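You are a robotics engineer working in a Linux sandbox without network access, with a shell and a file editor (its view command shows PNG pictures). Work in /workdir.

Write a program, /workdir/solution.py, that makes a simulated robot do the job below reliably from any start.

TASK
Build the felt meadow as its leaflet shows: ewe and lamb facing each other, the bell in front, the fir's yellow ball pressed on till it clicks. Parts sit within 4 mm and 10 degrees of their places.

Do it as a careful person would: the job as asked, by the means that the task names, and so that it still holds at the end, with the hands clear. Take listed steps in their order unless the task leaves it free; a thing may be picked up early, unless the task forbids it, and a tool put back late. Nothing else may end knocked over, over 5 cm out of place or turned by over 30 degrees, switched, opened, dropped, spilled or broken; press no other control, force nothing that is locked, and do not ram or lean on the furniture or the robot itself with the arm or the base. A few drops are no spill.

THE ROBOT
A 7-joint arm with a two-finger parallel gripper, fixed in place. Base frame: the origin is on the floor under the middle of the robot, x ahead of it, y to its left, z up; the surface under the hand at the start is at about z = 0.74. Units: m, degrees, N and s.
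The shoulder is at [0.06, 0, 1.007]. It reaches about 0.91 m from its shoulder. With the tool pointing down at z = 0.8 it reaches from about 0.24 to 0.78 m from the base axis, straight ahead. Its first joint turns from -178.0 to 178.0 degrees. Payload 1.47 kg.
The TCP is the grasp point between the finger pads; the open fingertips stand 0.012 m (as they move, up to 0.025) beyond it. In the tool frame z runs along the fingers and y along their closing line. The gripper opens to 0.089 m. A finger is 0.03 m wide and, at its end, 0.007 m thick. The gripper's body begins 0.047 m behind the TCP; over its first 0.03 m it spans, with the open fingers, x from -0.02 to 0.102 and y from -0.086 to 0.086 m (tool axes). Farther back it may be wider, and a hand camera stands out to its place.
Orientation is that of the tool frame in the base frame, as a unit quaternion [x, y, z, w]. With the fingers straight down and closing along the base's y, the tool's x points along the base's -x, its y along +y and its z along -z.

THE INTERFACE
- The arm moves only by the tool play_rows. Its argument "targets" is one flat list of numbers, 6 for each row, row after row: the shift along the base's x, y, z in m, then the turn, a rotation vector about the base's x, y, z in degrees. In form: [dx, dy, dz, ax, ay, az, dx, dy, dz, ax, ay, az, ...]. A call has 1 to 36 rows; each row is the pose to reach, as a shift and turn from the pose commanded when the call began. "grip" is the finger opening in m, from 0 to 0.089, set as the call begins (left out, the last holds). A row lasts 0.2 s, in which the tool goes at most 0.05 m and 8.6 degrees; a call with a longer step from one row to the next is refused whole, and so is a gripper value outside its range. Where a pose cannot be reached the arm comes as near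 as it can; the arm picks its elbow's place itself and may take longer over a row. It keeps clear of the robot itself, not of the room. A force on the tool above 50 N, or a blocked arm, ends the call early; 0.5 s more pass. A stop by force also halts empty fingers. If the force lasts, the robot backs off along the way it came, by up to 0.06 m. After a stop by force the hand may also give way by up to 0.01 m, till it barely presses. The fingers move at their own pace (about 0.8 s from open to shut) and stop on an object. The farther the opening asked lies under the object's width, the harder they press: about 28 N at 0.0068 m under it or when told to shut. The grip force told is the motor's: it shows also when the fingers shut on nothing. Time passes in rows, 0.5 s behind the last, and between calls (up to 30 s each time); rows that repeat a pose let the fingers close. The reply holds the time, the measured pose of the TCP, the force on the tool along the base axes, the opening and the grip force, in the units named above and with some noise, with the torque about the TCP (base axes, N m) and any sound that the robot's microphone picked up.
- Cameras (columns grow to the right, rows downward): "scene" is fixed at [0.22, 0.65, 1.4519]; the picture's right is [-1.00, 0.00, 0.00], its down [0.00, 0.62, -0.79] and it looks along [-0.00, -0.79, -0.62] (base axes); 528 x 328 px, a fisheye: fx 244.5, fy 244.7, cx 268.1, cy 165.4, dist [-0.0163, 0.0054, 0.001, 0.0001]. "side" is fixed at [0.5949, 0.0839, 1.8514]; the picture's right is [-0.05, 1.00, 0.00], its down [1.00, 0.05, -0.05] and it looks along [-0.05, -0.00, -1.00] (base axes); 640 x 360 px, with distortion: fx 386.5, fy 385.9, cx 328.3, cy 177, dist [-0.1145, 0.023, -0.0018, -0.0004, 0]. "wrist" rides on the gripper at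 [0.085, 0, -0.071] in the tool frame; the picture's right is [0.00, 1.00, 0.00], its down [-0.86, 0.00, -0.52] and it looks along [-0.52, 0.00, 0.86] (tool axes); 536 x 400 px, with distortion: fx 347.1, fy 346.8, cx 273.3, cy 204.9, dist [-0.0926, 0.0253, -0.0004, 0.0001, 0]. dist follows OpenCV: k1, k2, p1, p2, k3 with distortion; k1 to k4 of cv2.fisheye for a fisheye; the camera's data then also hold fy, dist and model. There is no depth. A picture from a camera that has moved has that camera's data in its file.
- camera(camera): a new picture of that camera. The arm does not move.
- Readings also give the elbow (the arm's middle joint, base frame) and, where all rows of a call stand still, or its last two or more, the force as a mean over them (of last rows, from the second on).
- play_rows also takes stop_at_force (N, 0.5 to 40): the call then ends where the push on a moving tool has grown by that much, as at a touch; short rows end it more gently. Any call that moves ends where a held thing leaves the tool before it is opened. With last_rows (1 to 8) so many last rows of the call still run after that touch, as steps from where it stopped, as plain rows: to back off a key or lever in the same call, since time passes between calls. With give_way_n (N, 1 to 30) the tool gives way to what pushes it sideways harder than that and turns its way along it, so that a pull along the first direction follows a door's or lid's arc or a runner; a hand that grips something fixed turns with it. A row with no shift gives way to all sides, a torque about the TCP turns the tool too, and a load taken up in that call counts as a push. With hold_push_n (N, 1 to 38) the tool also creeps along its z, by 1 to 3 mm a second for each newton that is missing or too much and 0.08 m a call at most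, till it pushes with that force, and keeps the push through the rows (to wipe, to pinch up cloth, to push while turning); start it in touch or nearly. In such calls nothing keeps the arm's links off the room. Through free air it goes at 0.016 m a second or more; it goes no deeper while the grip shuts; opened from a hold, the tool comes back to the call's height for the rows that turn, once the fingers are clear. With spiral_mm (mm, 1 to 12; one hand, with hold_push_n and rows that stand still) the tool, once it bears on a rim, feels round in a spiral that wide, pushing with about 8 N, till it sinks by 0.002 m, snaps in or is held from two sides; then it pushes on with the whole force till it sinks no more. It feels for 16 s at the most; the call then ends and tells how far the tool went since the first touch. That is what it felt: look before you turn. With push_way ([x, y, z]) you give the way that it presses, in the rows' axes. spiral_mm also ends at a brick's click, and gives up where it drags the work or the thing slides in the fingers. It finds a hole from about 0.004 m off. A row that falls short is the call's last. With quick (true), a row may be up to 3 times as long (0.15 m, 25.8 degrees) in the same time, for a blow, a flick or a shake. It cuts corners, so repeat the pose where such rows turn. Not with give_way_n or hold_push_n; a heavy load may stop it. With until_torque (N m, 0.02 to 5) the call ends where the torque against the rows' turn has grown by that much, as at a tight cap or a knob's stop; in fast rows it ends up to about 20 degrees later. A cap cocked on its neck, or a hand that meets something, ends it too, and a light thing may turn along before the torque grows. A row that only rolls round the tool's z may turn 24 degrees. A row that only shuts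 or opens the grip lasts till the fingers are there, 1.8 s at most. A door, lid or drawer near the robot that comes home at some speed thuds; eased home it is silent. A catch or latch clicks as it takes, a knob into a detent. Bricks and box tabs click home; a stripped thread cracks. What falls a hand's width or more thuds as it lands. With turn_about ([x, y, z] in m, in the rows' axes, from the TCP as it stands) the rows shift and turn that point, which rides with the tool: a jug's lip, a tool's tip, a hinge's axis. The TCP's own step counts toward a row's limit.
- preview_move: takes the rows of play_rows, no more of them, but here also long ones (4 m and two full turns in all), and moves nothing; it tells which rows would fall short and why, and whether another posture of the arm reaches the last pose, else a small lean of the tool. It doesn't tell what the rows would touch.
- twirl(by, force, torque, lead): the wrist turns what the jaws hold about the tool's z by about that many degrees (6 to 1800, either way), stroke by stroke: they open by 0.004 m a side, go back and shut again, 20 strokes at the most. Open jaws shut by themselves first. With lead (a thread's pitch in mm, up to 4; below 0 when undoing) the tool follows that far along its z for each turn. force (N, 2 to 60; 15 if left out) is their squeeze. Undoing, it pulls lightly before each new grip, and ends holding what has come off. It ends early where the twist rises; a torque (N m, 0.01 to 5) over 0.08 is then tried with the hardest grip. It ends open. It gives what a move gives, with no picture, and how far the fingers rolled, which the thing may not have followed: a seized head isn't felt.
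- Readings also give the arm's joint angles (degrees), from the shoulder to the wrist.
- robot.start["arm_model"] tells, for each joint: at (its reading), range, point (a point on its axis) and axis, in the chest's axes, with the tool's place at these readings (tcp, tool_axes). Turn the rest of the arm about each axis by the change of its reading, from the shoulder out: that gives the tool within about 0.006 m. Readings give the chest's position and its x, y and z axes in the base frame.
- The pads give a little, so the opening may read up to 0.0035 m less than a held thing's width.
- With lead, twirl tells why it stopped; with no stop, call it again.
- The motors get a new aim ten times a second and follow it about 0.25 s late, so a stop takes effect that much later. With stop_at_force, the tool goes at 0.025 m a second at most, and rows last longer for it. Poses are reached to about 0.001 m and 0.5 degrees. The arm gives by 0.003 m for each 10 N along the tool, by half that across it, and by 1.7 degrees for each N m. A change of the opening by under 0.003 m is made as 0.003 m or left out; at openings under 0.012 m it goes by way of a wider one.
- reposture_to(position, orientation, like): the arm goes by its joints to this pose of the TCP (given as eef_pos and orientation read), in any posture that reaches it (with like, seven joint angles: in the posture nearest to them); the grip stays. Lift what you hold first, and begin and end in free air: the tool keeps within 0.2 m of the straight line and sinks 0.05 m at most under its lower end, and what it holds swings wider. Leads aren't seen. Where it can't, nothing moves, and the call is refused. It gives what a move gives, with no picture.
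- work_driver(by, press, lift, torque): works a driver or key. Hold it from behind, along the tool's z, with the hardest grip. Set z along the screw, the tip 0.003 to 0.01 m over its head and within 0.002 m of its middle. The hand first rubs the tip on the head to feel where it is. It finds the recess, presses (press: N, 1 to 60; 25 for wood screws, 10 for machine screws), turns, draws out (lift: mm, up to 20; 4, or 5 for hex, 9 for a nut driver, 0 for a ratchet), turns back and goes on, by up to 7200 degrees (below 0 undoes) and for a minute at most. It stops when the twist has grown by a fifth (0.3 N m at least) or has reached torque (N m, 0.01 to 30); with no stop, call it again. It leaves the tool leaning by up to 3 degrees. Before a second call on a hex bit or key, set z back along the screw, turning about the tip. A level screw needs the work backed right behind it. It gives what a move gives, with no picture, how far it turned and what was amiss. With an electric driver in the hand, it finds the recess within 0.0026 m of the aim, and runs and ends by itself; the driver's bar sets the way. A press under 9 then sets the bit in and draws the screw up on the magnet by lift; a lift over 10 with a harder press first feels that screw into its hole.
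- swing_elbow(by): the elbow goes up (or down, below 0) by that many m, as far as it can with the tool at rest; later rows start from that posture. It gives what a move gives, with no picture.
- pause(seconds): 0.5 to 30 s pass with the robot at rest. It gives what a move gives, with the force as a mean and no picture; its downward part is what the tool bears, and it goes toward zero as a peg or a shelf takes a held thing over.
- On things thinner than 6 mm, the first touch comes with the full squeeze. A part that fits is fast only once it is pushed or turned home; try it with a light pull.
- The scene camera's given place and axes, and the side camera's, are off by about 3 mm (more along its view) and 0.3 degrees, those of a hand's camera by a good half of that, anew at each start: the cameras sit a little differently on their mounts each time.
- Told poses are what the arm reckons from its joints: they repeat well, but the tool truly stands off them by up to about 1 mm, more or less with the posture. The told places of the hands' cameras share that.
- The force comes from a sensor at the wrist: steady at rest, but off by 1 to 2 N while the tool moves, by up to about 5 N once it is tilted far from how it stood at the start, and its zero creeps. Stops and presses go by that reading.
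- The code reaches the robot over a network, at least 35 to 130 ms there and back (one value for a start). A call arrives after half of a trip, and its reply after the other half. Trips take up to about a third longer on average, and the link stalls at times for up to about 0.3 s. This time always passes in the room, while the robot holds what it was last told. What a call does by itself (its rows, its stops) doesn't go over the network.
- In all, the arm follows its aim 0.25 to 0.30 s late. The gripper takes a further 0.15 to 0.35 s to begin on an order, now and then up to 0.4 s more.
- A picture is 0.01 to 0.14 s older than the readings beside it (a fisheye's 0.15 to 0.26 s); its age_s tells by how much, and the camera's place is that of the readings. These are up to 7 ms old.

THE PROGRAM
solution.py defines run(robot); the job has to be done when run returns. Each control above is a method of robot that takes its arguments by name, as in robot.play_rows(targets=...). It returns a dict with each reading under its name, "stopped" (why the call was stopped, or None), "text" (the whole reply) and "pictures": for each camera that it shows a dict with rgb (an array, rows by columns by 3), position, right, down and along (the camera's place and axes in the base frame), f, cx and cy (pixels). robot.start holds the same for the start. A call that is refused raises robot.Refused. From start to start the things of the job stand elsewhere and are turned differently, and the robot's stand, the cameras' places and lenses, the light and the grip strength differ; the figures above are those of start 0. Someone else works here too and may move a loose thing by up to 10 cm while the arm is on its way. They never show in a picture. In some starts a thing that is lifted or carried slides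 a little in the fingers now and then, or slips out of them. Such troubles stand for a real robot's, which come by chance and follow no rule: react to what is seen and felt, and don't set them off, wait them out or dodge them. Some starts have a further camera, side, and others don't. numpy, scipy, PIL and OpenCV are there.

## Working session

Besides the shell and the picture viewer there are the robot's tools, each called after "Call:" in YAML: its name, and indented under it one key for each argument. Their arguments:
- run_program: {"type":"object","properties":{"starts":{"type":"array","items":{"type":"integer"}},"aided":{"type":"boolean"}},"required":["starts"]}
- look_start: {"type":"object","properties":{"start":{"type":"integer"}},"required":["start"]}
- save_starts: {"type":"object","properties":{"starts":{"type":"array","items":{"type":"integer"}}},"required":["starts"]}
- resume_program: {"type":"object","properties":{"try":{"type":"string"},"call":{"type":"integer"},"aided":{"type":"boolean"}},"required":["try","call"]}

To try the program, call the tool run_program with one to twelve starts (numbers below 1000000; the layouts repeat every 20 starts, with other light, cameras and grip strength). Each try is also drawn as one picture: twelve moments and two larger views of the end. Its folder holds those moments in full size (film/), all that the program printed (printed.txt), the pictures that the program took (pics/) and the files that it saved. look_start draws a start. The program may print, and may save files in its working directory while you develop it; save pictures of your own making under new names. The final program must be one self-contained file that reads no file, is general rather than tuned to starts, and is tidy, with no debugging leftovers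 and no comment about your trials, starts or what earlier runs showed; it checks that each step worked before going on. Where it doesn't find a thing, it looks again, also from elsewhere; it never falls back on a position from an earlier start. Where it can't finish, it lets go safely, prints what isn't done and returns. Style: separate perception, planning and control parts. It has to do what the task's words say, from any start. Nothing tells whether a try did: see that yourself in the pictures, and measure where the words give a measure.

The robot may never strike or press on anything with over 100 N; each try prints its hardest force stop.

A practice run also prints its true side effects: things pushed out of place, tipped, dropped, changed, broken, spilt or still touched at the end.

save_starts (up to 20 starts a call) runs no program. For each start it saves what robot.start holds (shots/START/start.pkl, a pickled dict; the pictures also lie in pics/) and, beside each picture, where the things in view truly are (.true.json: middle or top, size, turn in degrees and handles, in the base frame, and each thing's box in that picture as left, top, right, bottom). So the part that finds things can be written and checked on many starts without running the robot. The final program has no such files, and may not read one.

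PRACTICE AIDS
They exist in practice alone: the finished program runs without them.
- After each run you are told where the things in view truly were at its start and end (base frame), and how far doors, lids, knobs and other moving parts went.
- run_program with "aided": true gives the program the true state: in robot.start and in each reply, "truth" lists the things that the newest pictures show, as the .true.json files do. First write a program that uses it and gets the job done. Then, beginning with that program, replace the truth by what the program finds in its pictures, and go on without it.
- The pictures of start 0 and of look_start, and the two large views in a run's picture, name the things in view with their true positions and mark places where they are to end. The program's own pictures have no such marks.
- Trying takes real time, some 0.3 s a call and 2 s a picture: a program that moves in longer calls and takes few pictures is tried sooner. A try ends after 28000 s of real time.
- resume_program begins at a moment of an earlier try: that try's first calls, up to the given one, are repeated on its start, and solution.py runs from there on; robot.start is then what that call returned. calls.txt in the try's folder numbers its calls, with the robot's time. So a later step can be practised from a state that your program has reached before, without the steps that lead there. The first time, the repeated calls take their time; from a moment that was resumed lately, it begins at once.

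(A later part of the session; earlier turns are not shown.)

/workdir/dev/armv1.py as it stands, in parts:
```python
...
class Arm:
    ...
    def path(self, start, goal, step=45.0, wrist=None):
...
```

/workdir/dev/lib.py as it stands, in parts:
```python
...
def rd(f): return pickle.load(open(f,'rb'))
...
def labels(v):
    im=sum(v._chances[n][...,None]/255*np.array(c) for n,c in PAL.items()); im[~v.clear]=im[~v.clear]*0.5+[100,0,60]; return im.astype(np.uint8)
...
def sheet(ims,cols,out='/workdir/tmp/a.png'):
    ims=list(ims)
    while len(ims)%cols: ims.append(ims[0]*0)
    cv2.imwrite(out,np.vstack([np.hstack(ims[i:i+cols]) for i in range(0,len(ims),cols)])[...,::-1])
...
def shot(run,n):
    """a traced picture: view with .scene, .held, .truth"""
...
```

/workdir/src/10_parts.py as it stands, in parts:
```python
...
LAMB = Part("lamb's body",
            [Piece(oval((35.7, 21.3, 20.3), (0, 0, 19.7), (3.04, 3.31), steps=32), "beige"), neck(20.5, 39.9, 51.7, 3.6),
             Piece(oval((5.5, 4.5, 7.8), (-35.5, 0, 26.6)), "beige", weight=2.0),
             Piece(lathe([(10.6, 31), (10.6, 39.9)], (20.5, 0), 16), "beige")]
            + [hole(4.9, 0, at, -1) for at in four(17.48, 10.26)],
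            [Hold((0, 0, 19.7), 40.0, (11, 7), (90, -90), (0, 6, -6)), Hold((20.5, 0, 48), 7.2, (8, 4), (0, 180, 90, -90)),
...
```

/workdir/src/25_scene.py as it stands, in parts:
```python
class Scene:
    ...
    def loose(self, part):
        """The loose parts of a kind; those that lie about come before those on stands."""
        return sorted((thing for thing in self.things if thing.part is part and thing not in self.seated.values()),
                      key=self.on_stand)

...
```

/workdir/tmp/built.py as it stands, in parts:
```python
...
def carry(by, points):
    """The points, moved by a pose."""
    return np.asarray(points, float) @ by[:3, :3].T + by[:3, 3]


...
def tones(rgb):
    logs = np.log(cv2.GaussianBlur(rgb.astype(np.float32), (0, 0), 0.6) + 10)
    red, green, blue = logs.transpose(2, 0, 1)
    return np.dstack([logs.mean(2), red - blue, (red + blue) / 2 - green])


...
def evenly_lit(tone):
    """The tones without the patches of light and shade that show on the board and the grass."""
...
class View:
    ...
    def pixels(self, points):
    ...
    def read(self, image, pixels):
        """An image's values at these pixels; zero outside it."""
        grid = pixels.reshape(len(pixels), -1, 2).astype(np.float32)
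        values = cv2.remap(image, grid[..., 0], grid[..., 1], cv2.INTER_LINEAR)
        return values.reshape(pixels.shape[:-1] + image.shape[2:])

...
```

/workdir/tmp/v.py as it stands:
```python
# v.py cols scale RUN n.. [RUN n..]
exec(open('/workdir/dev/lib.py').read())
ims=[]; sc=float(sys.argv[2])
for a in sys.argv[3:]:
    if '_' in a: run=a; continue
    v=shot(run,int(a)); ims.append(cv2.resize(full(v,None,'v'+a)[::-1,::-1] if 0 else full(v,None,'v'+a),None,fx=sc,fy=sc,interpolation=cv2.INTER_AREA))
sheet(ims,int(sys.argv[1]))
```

Call:
run_program:
  starts: [221,227,228,234,225,230]
  aided: true

```text
start 221: the program ran to its end; ended at 1923 s after 1104 calls; force stops 0; side effects: none; picture: runs/052_start221/film.png
truly, at the start (base frame, m): meadow slab middle [0.566, 0.241, 0.761], turned -45.0 degrees; black leg middle [0.346, 0.248, 0.779], turned -45.0 degrees; black leg middle [0.377, 0.217, 0.779], turned -45.0 degrees; black leg middle [0.408, 0.186, 0.779], turned -45.0 degrees; black leg middle [0.439, 0.155, 0.779], turned -45.0 degrees; ewe body middle [0.448, 0.471, 0.785], turned 22.0 degrees; ewe head middle [0.351, 0.511, 0.763], turned -179.0 degrees; bell collar middle [0.4, 0.386, 0.76], turned -35.0 degrees; tail pompom middle [0.324, 0.277, 0.757], turned 149.0 degrees; brown leg middle [0.48, 0.114, 0.774], turned -45.0 degrees; brown leg middle [0.511, 0.083, 0.774], turned -45.0 degrees; brown leg middle [0.542, 0.052, 0.774], turned -45.0 degrees; brown leg middle [0.573, 0.021, 0.774], turned -45.0 degrees; lamb body middle [0.665, -0.127, 0.775], turned -68.0 degrees; lamb head middle [0.235, 0.386, 0.761], turned -44.0 degrees; fir trunk middle [0.672, 0.021, 0.816], turned -45.0 degrees
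truly, at the end (base frame, m): meadow slab middle [0.566, 0.241, 0.761], turned -45.0 degrees; black leg middle [0.509, 0.344, 0.785], turned 160.0 degrees; black leg middle [0.523, 0.293, 0.785], turned -45.0 degrees; black leg middle [0.542, 0.312, 0.785], turned 0.0 degrees; ewe body middle [0.517, 0.319, 0.838], turned -44.0 degrees; ewe head middle [0.542, 0.293, 0.877], turned -45.0 degrees; bell collar middle [0.539, 0.297, 0.859], turned -45.0 degrees; tail pompom middle [0.492, 0.342, 0.86], turned -158.0 degrees; brown leg middle [0.557, 0.207, 0.78], turned 0.0 degrees; brown leg middle [0.582, 0.183, 0.78], turned -30.0 degrees; lamb body middle [0.564, 0.185, 0.818], turned 135.0 degrees; lamb head middle [0.541, 0.208, 0.844], turned 135.0 degrees; fir trunk middle [0.669, 0.186, 0.822], turned -30.0 degrees; largest fir tier middle [0.67, 0.187, 0.805], turned -27.0 degrees; large fir tier middle [0.67, 0.187, 0.825], turned -147.0 degrees; small fir tier middle [0.67, 0.187, 0.845], turned 94.0 degrees
Trouble with the black leg: dropped on purpose
Trouble with the black leg: dropped on purpose
Trouble with the ewe's body: dropped on purpose
Trouble with the lamb's body: dropped on purpose
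Trouble with the tail pompom: dropped on purpose
Trouble with the collar: dropped on purpose
Trouble with the largest tier: stopped in row 5: the held thing left the tool; the commanded pose is now the measured one
Trouble with the large tier: dropped on purpose
Trouble with the small tier: dropped on purpose
Trouble with the yellow ball: dropped on purpose
The meadow is built.
[1923s c1094] END cpu 199

start 227: the program ran to its end; ended at 1469 s after 686 calls; force stops 0; side effects: none; picture: runs/052_start227/film.png
truly, at the start (base frame, m): meadow slab middle [0.566, 0.311, 0.761], turned -45.0 degrees; black leg middle [0.346, 0.319, 0.779], turned -45.0 degrees; black leg middle [0.377, 0.288, 0.779], turned -45.0 degrees; black leg middle [0.408, 0.257, 0.779], turned -45.0 degrees; black leg middle [0.439, 0.226, 0.779], turned -45.0 degrees; ewe body middle [0.375, 0.598, 0.785], turned -167.0 degrees; ewe head middle [0.256, 0.494, 0.763], turned -40.0 degrees; bell collar middle [0.4, 0.457, 0.76], turned -35.0 degrees; tail pompom middle [0.457, 0.509, 0.757], turned -154.0 degrees; brown leg middle [0.48, 0.185, 0.774], turned -45.0 degrees; brown leg middle [0.511, 0.154, 0.774], turned -45.0 degrees; lamb body middle [0.737, -0.021, 0.775], turned 88.0 degrees; lamb head middle [0.354, 0.393, 0.761], turned 134.0 degrees; fir trunk middle [0.672, 0.092, 0.816], turned -45.0 degrees; largest fir tier middle [0.781, 0.089, 0.759], turned -45.0 degrees; large fir tier middle [0.846, 0.208, 0.759], turned 78.0 degrees
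truly, at the end (base frame, m): meadow slab middle [0.566, 0.311, 0.761], turned -45.0 degrees; black leg middle [0.49, 0.396, 0.785], turned -59.0 degrees; black leg middle [0.509, 0.415, 0.785], turned -45.0 degrees; ewe body middle [0.516, 0.389, 0.838], turned -45.0 degrees; ewe head middle [0.256, 0.494, 0.763], turned -40.0 degrees; bell collar middle [0.363, 0.521, 0.761], turned 15.0 degrees; tail pompom middle [0.493, 0.413, 0.86], turned -158.0 degrees; lamb body middle [0.564, 0.257, 0.818], turned 135.0 degrees; lamb head middle [0.354, 0.393, 0.761], turned 134.0 degrees; fir trunk middle [0.672, 0.092, 0.816], turned -45.0 degrees; largest fir tier middle [0.781, 0.089, 0.759], turned -45.0 degrees; large fir tier middle [0.846, 0.208, 0.759], turned 78.0 degrees; small fir tier middle [0.892, 0.154, 0.759], turned 71.0 degrees; smallest fir tier middle [0.691, 0.166, 0.759], turned 114.0 degrees; felt top ball middle [0.708, 0.056, 0.758], turned -32.0 degrees; yellow t-shirt middle [0.173, 0.615, 0.769], its own corners (two of the hem, then the upper outer ends) [[0.156, 0.555, 0.742], [0.117, 0.609, 0.742], [0.1, 0.661, 0.744], [0.209, 0.618, 0.741]], the middle of its top edge [0.129, 0.659, 0.767], 21% lying open
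Trouble with the black leg: dropped on purpose
Trouble with the brown leg: dropped on purpose
Trouble with the lamb's body: dropped on purpose
Trouble with the collar: dropped on purpose
Stopped: the collar could not be put in its place
Not done: collar, ewe's head, lamb's head, trunk, largest tier, large tier, small tier, smallest tier, yellow ball
[1469s c686] END cpu 444

start 228: the program ran to its end; ended at 1696 s after 1004 calls; force stops 0; side effects: none; picture: runs/052_start228/film.png
truly, at the start (base frame, m): meadow slab middle [0.459, 0.347, 0.761], turned -45.0 degrees; black leg middle [0.24, 0.354, 0.779], turned -45.0 degrees; black leg middle [0.271, 0.323, 0.779], turned -45.0 degrees; black leg middle [0.302, 0.292, 0.779], turned -45.0 degrees; black leg middle [0.333, 0.261, 0.779], turned -45.0 degrees; ewe body middle [0.267, 0.648, 0.785], turned 171.0 degrees; ewe head middle [0.358, 0.558, 0.763], turned 10.0 degrees; bell collar middle [0.294, 0.492, 0.76], turned -35.0 degrees; tail pompom middle [0.093, 0.543, 0.748], turned 38.0 degrees; brown leg middle [0.374, 0.22, 0.774], turned -45.0 degrees; brown leg middle [0.405, 0.189, 0.774], turned -45.0 degrees; brown leg middle [0.436, 0.158, 0.774], turned -45.0 degrees; brown leg middle [0.467, 0.127, 0.774], turned -45.0 degrees; lamb body middle [0.513, 0.015, 0.775], turned -89.0 degrees; lamb head middle [0.184, 0.434, 0.761], turned -119.0 degrees; fir trunk middle [0.566, 0.127, 0.816], turned -45.0 degrees
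truly, at the end (base frame, m): meadow slab middle [0.46, 0.347, 0.761], turned -45.0 degrees; black leg middle [0.403, 0.45, 0.785], turned -75.0 degrees; ewe body middle [0.41, 0.424, 0.838], turned -45.0 degrees; ewe head middle [0.436, 0.399, 0.877], turned -44.0 degrees; bell collar middle [0.432, 0.402, 0.859], turned -45.0 degrees; tail pompom middle [0.386, 0.448, 0.86], turned 40.0 degrees; brown leg middle [0.476, 0.288, 0.78], turned -44.0 degrees; brown leg middle [0.451, 0.313, 0.78], turned -45.0 degrees; lamb body middle [0.459, 0.292, 0.818], turned 135.0 degrees; lamb head middle [0.436, 0.315, 0.844], turned 135.0 degrees; fir trunk middle [0.564, 0.292, 0.822], turned -34.0 degrees; largest fir tier middle [0.563, 0.292, 0.805], turned -36.0 degrees; large fir tier middle [0.564, 0.293, 0.825], turned -33.0 degrees; small fir tier middle [0.564, 0.293, 0.845], turned 53.0 degrees; smallest fir tier middle [0.563, 0.293, 0.865], turned 102.0 degrees; felt top ball middle [0.564, 0.292, 0.885], turned 21.0 degrees
truly, parts that move: red buttons drawer slides from 0 (shut) to 129 (open) mm: 0 at the start, 0 to 0 on the way, 0 at the end
eg: dropped on purpose
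Trouble with the ewe's body: dropped on purpose
Trouble with the lamb's body: dropped on purpose
Trouble with the lamb's body: stopped in row 4: the held thing left the tool; the commanded pose is now the measured one
Trouble with the tail pompom: dropped on purpose
Trouble with the collar: dropped on purpose
Trouble with the ewe's head: dropped on purpose
Trouble with the lamb's head: dropped on purpose
Trouble with the trunk: dropped on purpose
Trouble with the trunk: the trunk is not where it was
Trouble with the yellow ball: dropped on purpose
Trouble with the yellow ball: the grip on the yellow ball is not as planned
The meadow is built.
[1696s c1002] END cpu 175

start 234: the program ran to its end; ended at 1653 s after 912 calls; force stops 0; side effects: none; picture: runs/052_start234/film.png
truly, at the start (base frame, m): meadow slab middle [0.566, 0.241, 0.761], turned -45.0 degrees; black leg middle [0.346, 0.248, 0.779], turned -45.0 degrees; black leg middle [0.377, 0.217, 0.779], turned -45.0 degrees; black leg middle [0.408, 0.186, 0.779], turned -45.0 degrees; black leg middle [0.439, 0.155, 0.779], turned -45.0 degrees; ewe body middle [0.384, 0.535, 0.785], turned 134.0 degrees; ewe head middle [0.257, 0.419, 0.763], turned 134.0 degrees; bell collar middle [0.4, 0.386, 0.76], turned -35.0 degrees; tail pompom middle [0.352, 0.313, 0.757], turned -108.0 degrees; brown leg middle [0.48, 0.114, 0.774], turned -45.0 degrees; brown leg middle [0.511, 0.083, 0.774], turned -45.0 degrees; brown leg middle [0.542, 0.052, 0.774], turned -45.0 degrees; brown leg middle [0.573, 0.021, 0.774], turned -45.0 degrees; lamb body middle [0.688, -0.098, 0.775], turned 122.0 degrees; lamb head middle [0.237, 0.331, 0.761], turned 137.0 degrees; fir trunk middle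 [0.672, 0.021, 0.816], turned -45.0 degrees
truly, at the end (base frame, m): meadow slab middle [0.566, 0.241, 0.761], turned -45.0 degrees; black leg middle [0.51, 0.344, 0.785], turned 33.0 degrees; black leg middle [0.542, 0.312, 0.785], turned -19.0 degrees; ewe body middle [0.517, 0.318, 0.838], turned -45.0 degrees; ewe head middle [0.542, 0.293, 0.877], turned -45.0 degrees; bell collar middle [0.539, 0.296, 0.859], turned -45.0 degrees; tail pompom middle [0.492, 0.342, 0.86], turned -125.0 degrees; brown leg middle [0.557, 0.207, 0.78], turned -45.0 degrees; brown leg middle [0.582, 0.182, 0.78], turned -14.0 degrees; lamb body middle [0.564, 0.186, 0.818], turned 135.0 degrees; lamb head middle [0.541, 0.21, 0.844], turned 135.0 degrees; fir trunk middle [0.67, 0.186, 0.822], turned -37.0 degrees; largest fir tier middle [0.67, 0.186, 0.805], turned -17.0 degrees; large fir tier middle [0.67, 0.186, 0.825], turned -93.0 degrees; small fir tier middle [0.67, 0.187, 0.845], turned -110.0 degrees; smallest fir tier middle [0.671, 0.187, 0.865], turned -120.0 degrees
Trouble with the black leg: dropped on purpose
Trouble with the black leg: dropped on purpose
Trouble with the black leg: dropped on purpose
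Trouble with the black leg: dropped on purpose
Trouble with the brown leg: dropped on purpose
Trouble with the ewe's body: dropped on purpose
Trouble with the ewe's head: dropped on purpose
Trouble with the lamb's head: dropped on purpose
Trouble with the trunk: dropped on purpose
Trouble with the trunk: the trunk is not where it was
Trouble with the largest tier: dropped on purpose
The meadow is built.
[1653s c897] END cpu 227

start 225: the program ran to its end; ended at 2085 s after 877 calls; force stops 0; side effects: none; picture: runs/052_start225/film.png
truly, at the start (base frame, m): meadow slab middle [0.566, 0.311, 0.761], turned -45.0 degrees; black leg middle [0.346, 0.319, 0.779], turned -45.0 degrees; black leg middle [0.377, 0.288, 0.779], turned -45.0 degrees; black leg middle [0.408, 0.257, 0.779], turned -45.0 degrees; black leg middle [0.439, 0.226, 0.779], turned -45.0 degrees; ewe body middle [0.418, 0.582, 0.785], turned 47.0 degrees; ewe head middle [0.337, 0.505, 0.763], turned 106.0 degrees; bell collar middle [0.4, 0.457, 0.76], turned -35.0 degrees; tail pompom middle [0.445, 0.531, 0.757], turned 22.0 degrees; brown leg middle [0.48, 0.185, 0.774], turned -45.0 degrees; brown leg middle [0.511, 0.154, 0.774], turned -45.0 degrees; brown leg middle [0.542, 0.123, 0.774], turned -45.0 degrees; brown leg middle [0.573, 0.091, 0.774], turned -45.0 degrees; lamb body middle [0.622, 0.015, 0.775], turned 17.0 degrees; lamb head middle [0.264, 0.397, 0.761], turned 123.0 degrees; fir trunk middle [0.672, 0.092, 0.816], turned -45.0 degrees
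truly, at the end (base frame, m): meadow slab middle [0.566, 0.311, 0.761], turned -45.0 degrees; ewe body middle [0.516, 0.39, 0.838], turned -45.0 degrees; ewe head middle [0.337, 0.505, 0.763], turned 106.0 degrees; bell collar middle [0.4, 0.457, 0.76], turned -35.0 degrees; tail pompom middle [0.445, 0.531, 0.757], turned 22.0 degrees; brown leg middle [0.581, 0.253, 0.78], turned -56.0 degrees; lamb body middle [0.314, 0.405, 0.775], turned -165.0 degrees; lamb head middle [0.255, 0.379, 0.761], turned 153.0 degrees; fir trunk middle [0.672, 0.092, 0.816], turned -45.0 degrees; largest fir tier middle [0.781, 0.089, 0.759], turned -45.0 degrees; large fir tier middle [0.804, 0.216, 0.759], turned 27.0 degrees; small fir tier middle [0.888, 0.111, 0.756], turned 175.0 degrees; smallest fir tier middle [0.704, 0.128, 0.759], turned 175.0 degrees; felt top ball middle [0.74, 0.021, 0.758], turned -36.0 degrees; purple project board middle [0.537, 0.283, 0.753], turned -45.0 degrees; red beads drawer middle [0.958, -0.102, 0.91], slid to 0.0 (shut 0.0, open 0.129)
truly, parts that move: red beads drawer slides from 0 (shut) to 129 (open) mm: 0 at the start, 0 to 0 on the way, 0 at the end
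ot where it was
Trouble with the lamb's body: the lamb's body is not where it was
Trouble with the lamb's body: the lamb's body is not where it was
Trouble with the lamb's body: the lamb's body is not where it was
Trouble with the lamb's body: the lamb's body is not where it was
Trouble with the lamb's body: the lamb's body is not where it was
Trouble with the lamb's body: the lamb's body is not where it was
Trouble with the lamb's body: the lamb's body is not where it was
Stopped: the lamb's body could not be put in its place
Not done: lamb's body, tail pompom, collar, ewe's head, lamb's head, trunk, largest tier, large tier, small tier, smallest tier, yellow ball
[2085s c856] END cpu 1008

start 230: the program ran to its end; ended at 2692 s after 810 calls; force stops 0; side effects: none; picture: runs/052_start230/film.png
truly, at the start (base frame, m): meadow slab middle [0.46, 0.276, 0.761], turned -45.0 degrees; black leg middle [0.24, 0.284, 0.779], turned -45.0 degrees; black leg middle [0.271, 0.253, 0.779], turned -45.0 degrees; black leg middle [0.302, 0.221, 0.779], turned -45.0 degrees; black leg middle [0.333, 0.19, 0.779], turned -45.0 degrees; ewe body middle [0.268, 0.539, 0.785], turned 141.0 degrees; ewe head middle [0.124, 0.431, 0.763], turned -73.0 degrees; bell collar middle [0.294, 0.422, 0.76], turned -35.0 degrees; tail pompom middle [0.235, 0.441, 0.757], turned 128.0 degrees; brown leg middle [0.374, 0.149, 0.774], turned -45.0 degrees; brown leg middle [0.405, 0.118, 0.774], turned -45.0 degrees; brown leg middle [0.436, 0.087, 0.774], turned -45.0 degrees; brown leg middle [0.467, 0.056, 0.774], turned -45.0 degrees; lamb body middle [0.573, -0.081, 0.775], turned -62.0 degrees; lamb head middle [0.175, 0.375, 0.761], turned 158.0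 degrees; fir trunk middle [0.566, 0.057, 0.816], turned -45.0 degrees
truly, at the end (base frame, m): meadow slab middle [0.46, 0.276, 0.761], turned -45.0 degrees; black leg middle [0.383, 0.361, 0.785], turned 123.0 degrees; black leg middle [0.403, 0.38, 0.785], turned -48.0 degrees; black leg middle [0.436, 0.346, 0.785], turned -47.0 degrees; black leg middle [0.417, 0.327, 0.785], turned -46.0 degrees; ewe body middle [0.416, 0.349, 0.842], turned -46.0 degrees; ewe head middle [0.342, 0.48, 0.766], turned 13.0 degrees; bell collar middle [0.44, 0.324, 0.857], turned -46.0 degrees; tail pompom middle [0.396, 0.37, 0.868], turned 121.0 degrees; lamb body middle [0.458, 0.221, 0.818], turned 135.0 degrees; lamb head middle [0.175, 0.375, 0.761], turned 158.0 degrees; fir trunk middle [0.566, 0.057, 0.816], turned -45.0 degrees; largest fir tier middle [0.675, 0.053, 0.759], turned -45.0 degrees; large fir tier middle [0.675, 0.174, 0.759], turned -45.0 degrees; small fir tier middle [0.75, 0.124, 0.759], turned -132.0 degrees; smallest fir tier middle [0.593, 0.098, 0.759], turned -78.0 degrees
Trouble with the black leg: dropped on purpose
Trouble with the black leg: dropped on purpose
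Trouble with the brown leg: dropped on purpose
Trouble with the ewe's body: dropped on purpose
Trouble with the lamb's body: dropped on purpose
Trouble with the collar: dropped on purpose
Trouble with the ewe's head: dropped on purpose
Trouble with the ewe's head: the ewe's head is not where it was
Stopped: the ewe's head could not be put in its place
Not done: ewe's head, lamb's head, trunk, largest tier, large tier, small tier, smallest tier, yellow ball
[2692s c809] END cpu 1438
```

```bash
cd /workdir; python dev/dl.py 052_start227 052_start225 052_start230 2>&1 | cut -c1-330; grep -c UNWOUND runs/052_*/log.txt; grep -h "unwind\|falls short" runs/052_*/log.txt | cut -c1-150 | head
```

```text
== 052_start227
151s c99 black leg: v22t0h0 iT1 OK 39s
294s c197 brown leg: v37t0h0 iT1 OK 45s
406s c264 lamb's body: v52t77h1>0/24 v54t0h0 iT1 OK 100s
Traceback (most recent call last):
  File "/workdir/dev/dl.py", line 14, in <module>
    elif s.startswith('TAKE'): line+=f" {v}t{tilt}"+re.search(r' (h\d) ',s)[1]+(('>'+re.search(r'park(\S+)',s)[1]) if 'park' in s else '')
                                                    ~~~~~~~~~~~~~~~~~~~~~~~^^^
TypeError: 'NoneType' object is not subscriptable
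runs/052_start221/log.txt:10
runs/052_start225/log.txt:9
runs/052_start227/log.txt:0
runs/052_start228/log.txt:2
runs/052_start230/log.txt:1
runs/052_start234/log.txt:3
[888s c496]    raise the arm falls short ['step', 'approach', 'look_at', 'go', 'travel']
[889s c497]    raise the arm falls short ['look_at', 'go', 'unwind', 'travel']
[1220s c553]    raise the arm falls short ['step', 'approach', 'look_at', 'go', 'travel']
[1574s c673]    raise the arm falls short ['step', 'approach', 'look_at', 'go', 'travel']
[1668s c714]    raise the arm falls short ['step', 'approach', 'look_at', 'go', 'travel']
[1777s c750]    raise the arm falls short ['step', 'approach', 'look_at', 'go', 'travel']
[1988s c825]    raise the arm falls short ['step', 'approach', 'look_at', 'go', 'travel']
[878s c504]    raise the arm falls short ['step', 'approach', 'look_at', 'go', 'travel']
[1156s c607]    raise the arm falls short ['step', 'park', 'go', 'travel']
```

```bash
cd /workdir && sed -i "s/(h\\\\d) /(h-?\\\\d) /" dev/dl.py; python dev/dl.py 052_start227 052_start225 052_start230 2>&1 | cut -c1-430; grep -n -A14 "DROP collar" runs/052_start227/log.txt | cut -c1-170
```

```text
== 052_start227
151s c99 black leg: v22t0h0 iT1 OK 39s
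294s c197 brown leg: v37t0h0 iT1 OK 45s
406s c264 lamb's body: v52t77h1>0/24 v54t0h0 iT1 OK 100s
574s c361 collar: v72t89h-1>89/12 v74t88h-1>88/12 v76t89h-1>89/12 v78t90h-1>90/12 v80t88h-1>88/12 v82t88h-1>88/12 v84t90h-1>90/12 v86t88h-1>88/12 v88t90h-1>90/12 v90t88h-1>88/12 v92t90h-1>90/12 v94t88h-1>88/12 v96t90h-1>90/12 v98t87h-1>87/12 v100t88h-1>88/12 v102t90h-1>90/12 v104t89h-1>89/12 v106t90h-1>90/12 v108t90h-1>90/12 !the collar could not be put in its place UNFINISHED
== 052_start225
101s c49 black leg: v20t90h0 iT2 OK 64s
182s c97 black leg: v30t90h1>0/24 !there is no way to set the black leg dow v32t90h0 iT1 OK 132s
329s c170 black leg: v42t89h0 iT1 OK 70s
444s c241 brown leg: v51t1h0 iT1 OK 43s
696s c383 lamb's body: v82t74h1>0/24 !gone !gone !gone SURVEY OK 340s
== 052_start230
51s c30 black leg: v17t89h1>89/1 v19t90h0 iT2 OK 106s
204s c115 black leg: v28t1h0 iT5 OK 53s
342s c209 brown leg: v40t1h0 iT1 OK 42s
473s c296 ewe's body: v54t0h0 iT1 OK 56s
562s c343 lamb's body: v62t1h1 iT2 OK 51s
692s c423 collar: v80t0h0 iT1 OK 91s
805s c473 ewe's head: !gone v95t89h-1>89/12 v97t89h-1>89/12 v99t95h-1>95/12 v101t96h-1>96/12 v103t94h-1>94/12 v105t98h-1>98/12 v107t94h-1>94/12 v109t91h-1>91/12 v111t91h-1>91/12 v113t91h-1>91/12 v115t96h-1>96/12 v117t96h-1>96/12 v119t96h-1>96/12 v121t94h-1>94/12 v123t96h-1>96/12 v125t91h-1>91/12 v127t95h-1>95/12 v129t95h-1>95/12 !the ewe's head could not be put in its p UNFINISHED
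98:[574s c361] DROP collar 2 6 [-52.5  61.5 195.3]
99-[574s c361]    raise dropped on purpose ['work_on', 'step', 'put', 'sight', 'go']
100-Trouble with the collar: dropped on purpose
101-[581s c366]   v66 seated collar NONE d[-0.4  0.5 -2. ] r[-0.6 -0.5  1.3] m0.71/0.03/0.19 TRUE[-108.6  121.7  -99.2] tilt90 yaw-25
102-[584s c368]   v67 seated collar NONE d[-0.9 -0.2  2.2] r[ 0.  -0.2  0.3] m0.76/0.00/0.16 TRUE[-108.6  121.7  -99.2] tilt90 yaw-25
103-[590s c370]   v68 seated collar NONE d[-0.4 -0.2  3. ] r[ 0.  -0.9 -0.4] m0.78/0.01/0.16 TRUE[-108.6  121.7  -99.2] tilt90 yaw-25
104-[612s c376]   v71 update collar True d[0.4 2.9 0.1] tilt87 m1.00/0.88/0.81 TRUE[-0.2 -2.3 -2.1] tilt90 yaw-2
105-[624s c379]   v72 update collar True d[-0.7 -0.3 -0.2] tilt89 m1.00/0.85/0.73 m1.00/0.96/0.88 TRUE[ 0.6 -2.  -1.4] tilt90 yaw0
106-[641s c385] TAKE collar h-1 at[ 0.  -0.  19.8] ang[128.8 -13.9  -0. ] w8.0 gf27.7 park89/12
107-[650s c389] PARKED
108-[662s c392]   v73 update collar True d[0.2 1.  0.4] tilt87 m1.00/0.90/0.83 TRUE[ 1.8 -1.6 -2.2] tilt90 yaw-3
109-[674s c395]   v74 update collar True d[-0.  -1.3 -2.4] tilt88 m1.00/0.90/0.83 m0.99/0.96/0.91 TRUE[ 1.8 -0.2  0.4] tilt90 yaw-2
110-[690s c401] TAKE collar h-1 at[-4.  -0.  19.8] ang[44.4  1.6  0. ] w8.0 gf28.1 park88/12
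111-[696s c405] PARKED
112-[706s c408]   v75 update collar True d[-0.2  2.4  2.3] tilt87 m1.00/0.90/0.83 TRUE[ 1.3 -1.  -2. ] tilt90 yaw-2
```

```bash
cd /workdir && grep -A32 "DROP lamb's body" runs/052_start225/log.txt | grep -v "^Trouble" | cut -c1-200; python tmp/v.py 3 0.62 052_start227 73 052_start230 96 97 052_start225 82 83 84
```

```text
[696s c383] DROP lamb's body 11 16 [ 59.8   0.7 128.3]
[696s c383]    raise dropped on purpose ['work_on', 'step', 'put', 'sight', 'go']
[702s c388]   v76 seated lamb's body NONE d[0.  0.1 0.1] r[-0.9  0.1 -3.8] m0.94/0.02/0.11 TRUE[-10.8 -96.5 -45.9] tilt75 yaw18
[705s c390]   v77 seated lamb's body NONE d[-0.1 -0.4 -1.6] r[-0.7 -0.2 -1.9] m0.95/0.01/0.08 TRUE[-10.8 -96.5 -45.9] tilt75 yaw18
[710s c392]   v78 seated lamb's body NONE d[ 0.1 -0.1 -1. ] r[-1.4 -0.5 -0.1] m0.97/0.01/0.07 TRUE[-10.8 -96.5 -45.9] tilt75 yaw18
[721s c398]   v81 update lamb's body True d[ 0.8 -0.7 -0.1] tilt73 m1.00/0.92/0.73 TRUE[ 0.4  0.2 -1.6] tilt75 yaw0
[728s c401]   v82 update lamb's body True d[-0.6 -0.1 -0.3] tilt74 m1.00/0.91/0.66 m0.99/0.93/0.67 TRUE[ 1.   0.4 -1.1] tilt75 yaw0
[742s c409] TAKE lamb's body h1 at[11.5  0.  20.7] ang[-46.  -29.3  -0.7] w7.9 gf28.3 park0/24
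[751s c413] PARKED
[755s c416]    raise the lamb's body is not where it was ['build', 'work_on', 'step', 'approach', 'update']
[825s c432] UNWOUND [ 31. -10.  -1. 115.   0.  70.   0.]
[894s c454]    raise the lamb's body is not where it was ['build', 'work_on', 'step', 'approach', 'update']
[968s c471]    raise the lamb's body is not where it was ['build', 'work_on', 'step', 'approach', 'update']
[995s c488] SURVEYED
[995s c488] stock largest [311  35] t0; large t [236 141] t0; ewe's h [-299   17] t0; small t [370 126] t20; smalles [228   8] t0; yellow  [329 -42] t0; tail po [-241  112] t0; black l [-112   48] t0;
[1036s c494]   v120 seated ewe's body ok d[-0.1  0.4  1. ] r[0.3 0.2 0.1] m0.97/0.93/0.85 TRUE[0.3 0.4 0.2] tilt0 yaw0
[1036s c494] REVIEWED ["lamb's body", 'tail pompom', 'collar', "ewe's head", "lamb's head", 'trunk', 'largest tier', 'large tier', 'small tier', 'smallest tier', 'yellow ball']
[1079s c510]    raise the lamb's body is not where it was ['build', 'work_on', 'step', 'approach', 'update']
[1169s c537]    raise the lamb's body is not where it was ['build', 'work_on', 'step', 'approach', 'update']
[1220s c553]    raise the arm falls short ['step', 'approach', 'look_at', 'go', 'travel']
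[1225s c554] UNWOUND [ 32. -10.  -1. 115.  -0.  70.   0.]
[1229s c556]    raise the lamb's body is not where it was ['build', 'work_on', 'step', 'approach', 'update']
[1274s c573]    raise the lamb's body is not where it was ['build', 'work_on', 'step', 'approach', 'update']
[1292s c585] UNWOUND [ 32. -10.  -1. 115.  -0.  70.   0.]
[1301s c591] SURVEYED
```

View /workdir/tmp/a.png

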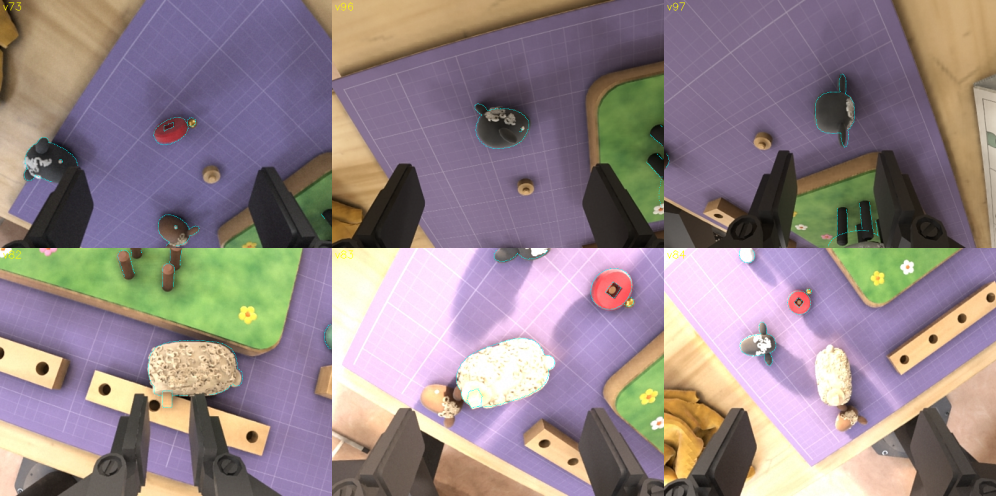

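```bash
cd /workdir && grep stock runs/052_start225/log.txt | head -2 | cut -c1-420; cat > tmp/t.py <<'EOF'
exec(open('/workdir/dev/lib.py').read())
ims=[]
for n in (3,4,8,83,84,85):
    v=shot('052_start225',n); ims+=[cv2.resize(v.rgb,None,fx=.62,fy=.62,interpolation=cv2.INTER_AREA),cv2.resize(labels(v),None,fx=.62,fy=.62,interpolation=cv2.INTER_AREA)]
sheet(ims,4)
v=shot('052_start225',83); print(v.r['tone']); t=v.scene.loose(LAMB)[0]; px=v.pixels(carry(t.pose,(0,0,30))).astype(int); p=v.rgb[px[1]-12:px[1]+12,px[0]-12:px[0]+12].reshape(-1,3); print(np.percentile(p,[5,50,95],axis=0))
print(v.rgb[60,250],v.rgb[300,330])
EOF
python tmp/t.py
```

```text
[27s c19] stock lamb's  [ 251 -127] t0; largest [310  35] t0; large t [236 141] t0; ewe's h [-299   16] t0; small t [369 126] t20; smalles [228   8] t0; yellow  [329 -42] t0; tail po [-241  111] t0 | on stands 10 mount [ 84.4   0.2 -71.7]
[995s c488] stock largest [311  35] t0; large t [236 141] t0; ewe's h [-299   17] t0; small t [370 126] t20; smalles [228   8] t0; yellow  [329 -42] t0; tail po [-241  112] t0; black l [-112   48] t0; black l [-111   74] t1; black l [-66  47] t0; black l [-65  74] t1; brown l [18 -9] t0; brown l [18 11] t0; brown l [53 -9] t0; brown l [53 11] t0; ewe's b [-90  62] t0; lamb's  [-268 -131] t0 | on stands 2 mount [ 84.4
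[ 5.1  -0.13  0.2 ]
[[253.   252.   221.75]
 [255.   255.   253.  ]
 [255.   255.   255.  ]]
[186 158 209] [204 159 115]
```

View /workdir/tmp/a.png

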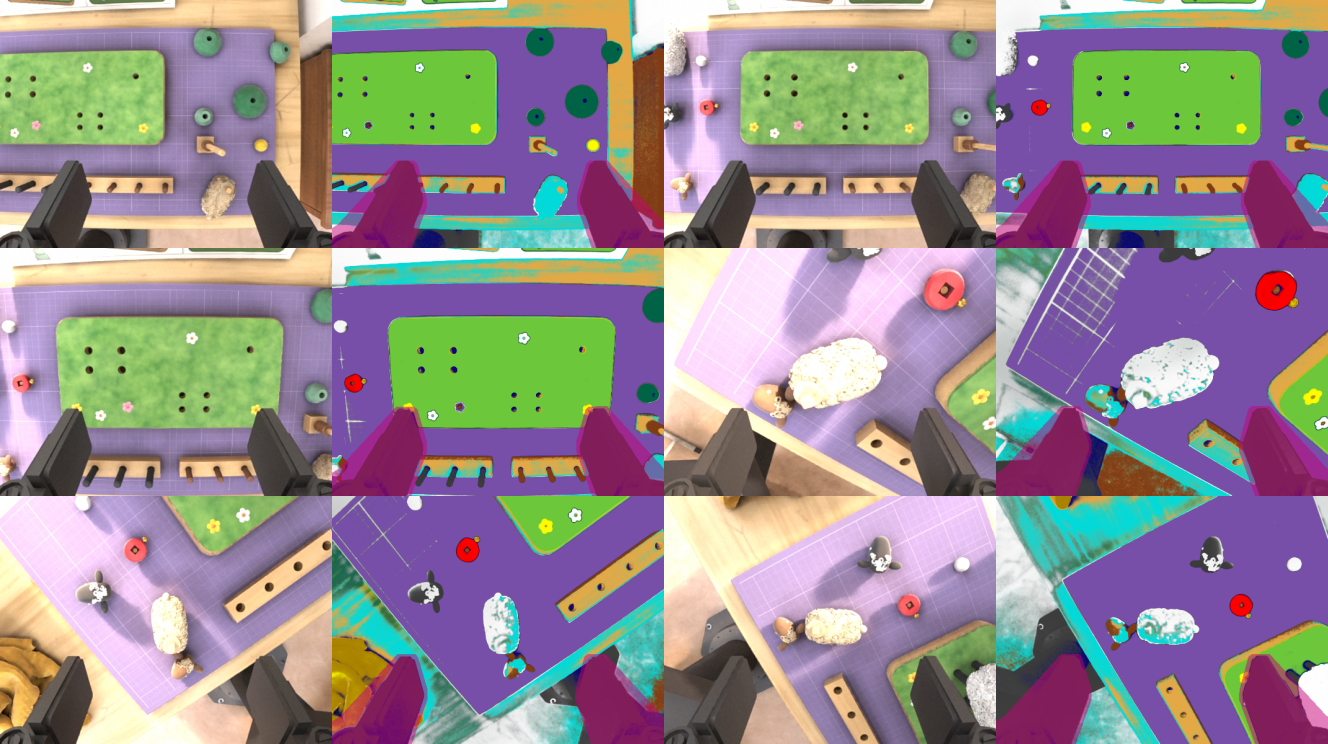

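```bash
cd /workdir && cat > tmp/t.py <<'EOF'
exec(open('/workdir/dev/lib.py').read())
seen=set(); out=[]
for run in sorted(glob.glob('runs/0[2-5]*_start*'))[::-1]:
    run=run[5:]; st=run.split('start')[1]
    if st in seen or not os.path.exists(f'runs/{run}/v012.pkl'): continue
    try:
        fr=[]
        for n in range(3,9):
            r=rd(f'runs/{run}/v{n:03d}.pkl')
            if 'scan' not in r['where']: continue
            rgb=cv2.imdecode(r['picture']['jpg'],1); t=tones(rgb); m=(t[...,2]>0.08)&(t[...,1]<0.3)&(t[...,0]>3.8)
            fr.append(((rgb.max(2)>250)&m).sum()/m.sum())
        if fr: seen.add(st); out.append((round(max(fr),3),run,round(float(r['tone'][0]),2)))
    except Exception as e: pass
print(len(out)); print(sorted(out)[::-1][:14]); print(sorted(o[2] for o in out))
EOF
python tmp/t.py
```

```text
56
[(np.float64(0.199), '052_start225', 5.1), (np.float64(0.001), '033_start108', 4.95), (np.float64(0.001), '023_start17', 4.93), (np.float64(0.0), '052_start234', 4.89), (np.float64(0.0), '052_start230', 4.71), (np.float64(0.0), '052_start228', 4.66), (np.float64(0.0), '052_start227', 4.72), (np.float64(0.0), '052_start221', 4.86), (np.float64(0.0), '050_start201', 4.67), (np.float64(0.0), '045_start219', 4.67), (np.float64(0.0), '045_start214', 4.67), (np.float64(0.0), '045_start212', 4.78), (np.float64(0.0), '045_start208', 4.83), (np.float64(0.0), '045_start207', 4.8)]
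[4.55, 4.59, 4.62, 4.64, 4.65, 4.66, 4.67, 4.67, 4.67, 4.67, 4.67, 4.68, 4.68, 4.69, 4.7, 4.71, 4.71, 4.71, 4.71, 4.72, 4.72, 4.72, 4.73, 4.75, 4.76, 4.77, 4.77, 4.77, 4.78, 4.78, 4.79, 4.79, 4.8, 4.81, 4.81, 4.81, 4.81, 4.81, 4.81, 4.82, 4.83, 4.83, 4.84, 4.85, 4.85, 4.85, 4.86, 4.87, 4.87, 4.88, 4.89, 4.92, 4.93, 4.95, 4.99, 5.1]
```

```bash
cd /workdir && cat > tmp/t.py <<'EOF'
exec(open('/workdir/dev/lib.py').read())
ims=[]
for n,boxes in ((83,[(140,200,110)]),(85,[(165,165,130)])):
    v=shot('052_start225',n); e=evenly_lit(v.tones)
    for x,y,s in boxes:
        ims.append(cv2.resize(v.rgb[y:y+s,x:x+s],(330,330),interpolation=cv2.INTER_NEAREST)); ims.append(cv2.resize(((v.rgb[y:y+s,x:x+s]>247)*255).astype(np.uint8),(330,330),interpolation=cv2.INTER_NEAREST))
    pts={83:[(168,238),(165,250),(175,232),(300,60),(120,100),(330,300),(455,50),(260,180)],85:[(195,208),(190,215),(203,222),(270,195),(270,215),(150,130),(330,300)]}[n]
    for x,y in pts: print(n,(x,y),v.rgb[y,x],v.tones[y,x],e[y,x])
sheet(ims,4)
EOF
python tmp/t.py
```

```text
83 (168, 238) [255 231 166] [ 0.31  0.55 -0.31] [ 0.07  0.45 -0.31]
83 (165, 250) [255 209 155] [ 0.26  0.61 -0.25] [ 0.03  0.53 -0.25]
83 (175, 232) [250 203 147] [ 0.23  0.64 -0.25] [ 0.    0.53 -0.25]
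83 (300, 60) [188 157 205] [0.16 0.05 0.01] [-0.07 -0.02  0.01]
83 (120, 100) [255 229 255] [ 0.44  0.14 -0.09] [ 0.17  0.05 -0.09]
83 (330, 300) [204 159 115] [ 0.04  0.65 -0.23] [-0.    0.63 -0.23]
83 (455, 50) [255 113 114] [-0.03  0.89  0.19] [-0.25  0.78  0.19]
83 (260, 180) [255 255 253] [ 0.47  0.15 -0.21] [ 0.23  0.03 -0.21]
85 (195, 208) [255 198 144] [ 0.22  0.68 -0.23] [ 0.09  0.6  -0.23]
85 (190, 215) [229 167 121] [ 0.07  0.74 -0.2 ] [-0.05  0.67 -0.2 ]
85 (203, 222) [225 196 160] [ 0.21  0.46 -0.23] [ 0.11  0.4  -0.23]
85 (270, 195) [252 253 237] [ 0.45  0.2  -0.23] [ 0.36  0.1  -0.23]
85 (270, 215) [255 255 234] [ 0.45  0.22 -0.24] [ 0.39  0.15 -0.24]
85 (150, 130) [220 186 234] [ 0.31  0.07 -0.01] [-0.01 -0.01 -0.01]
85 (330, 300) [133 114 156] [-0.12 -0.01  0.02] [-0.01 -0.03  0.02]
```

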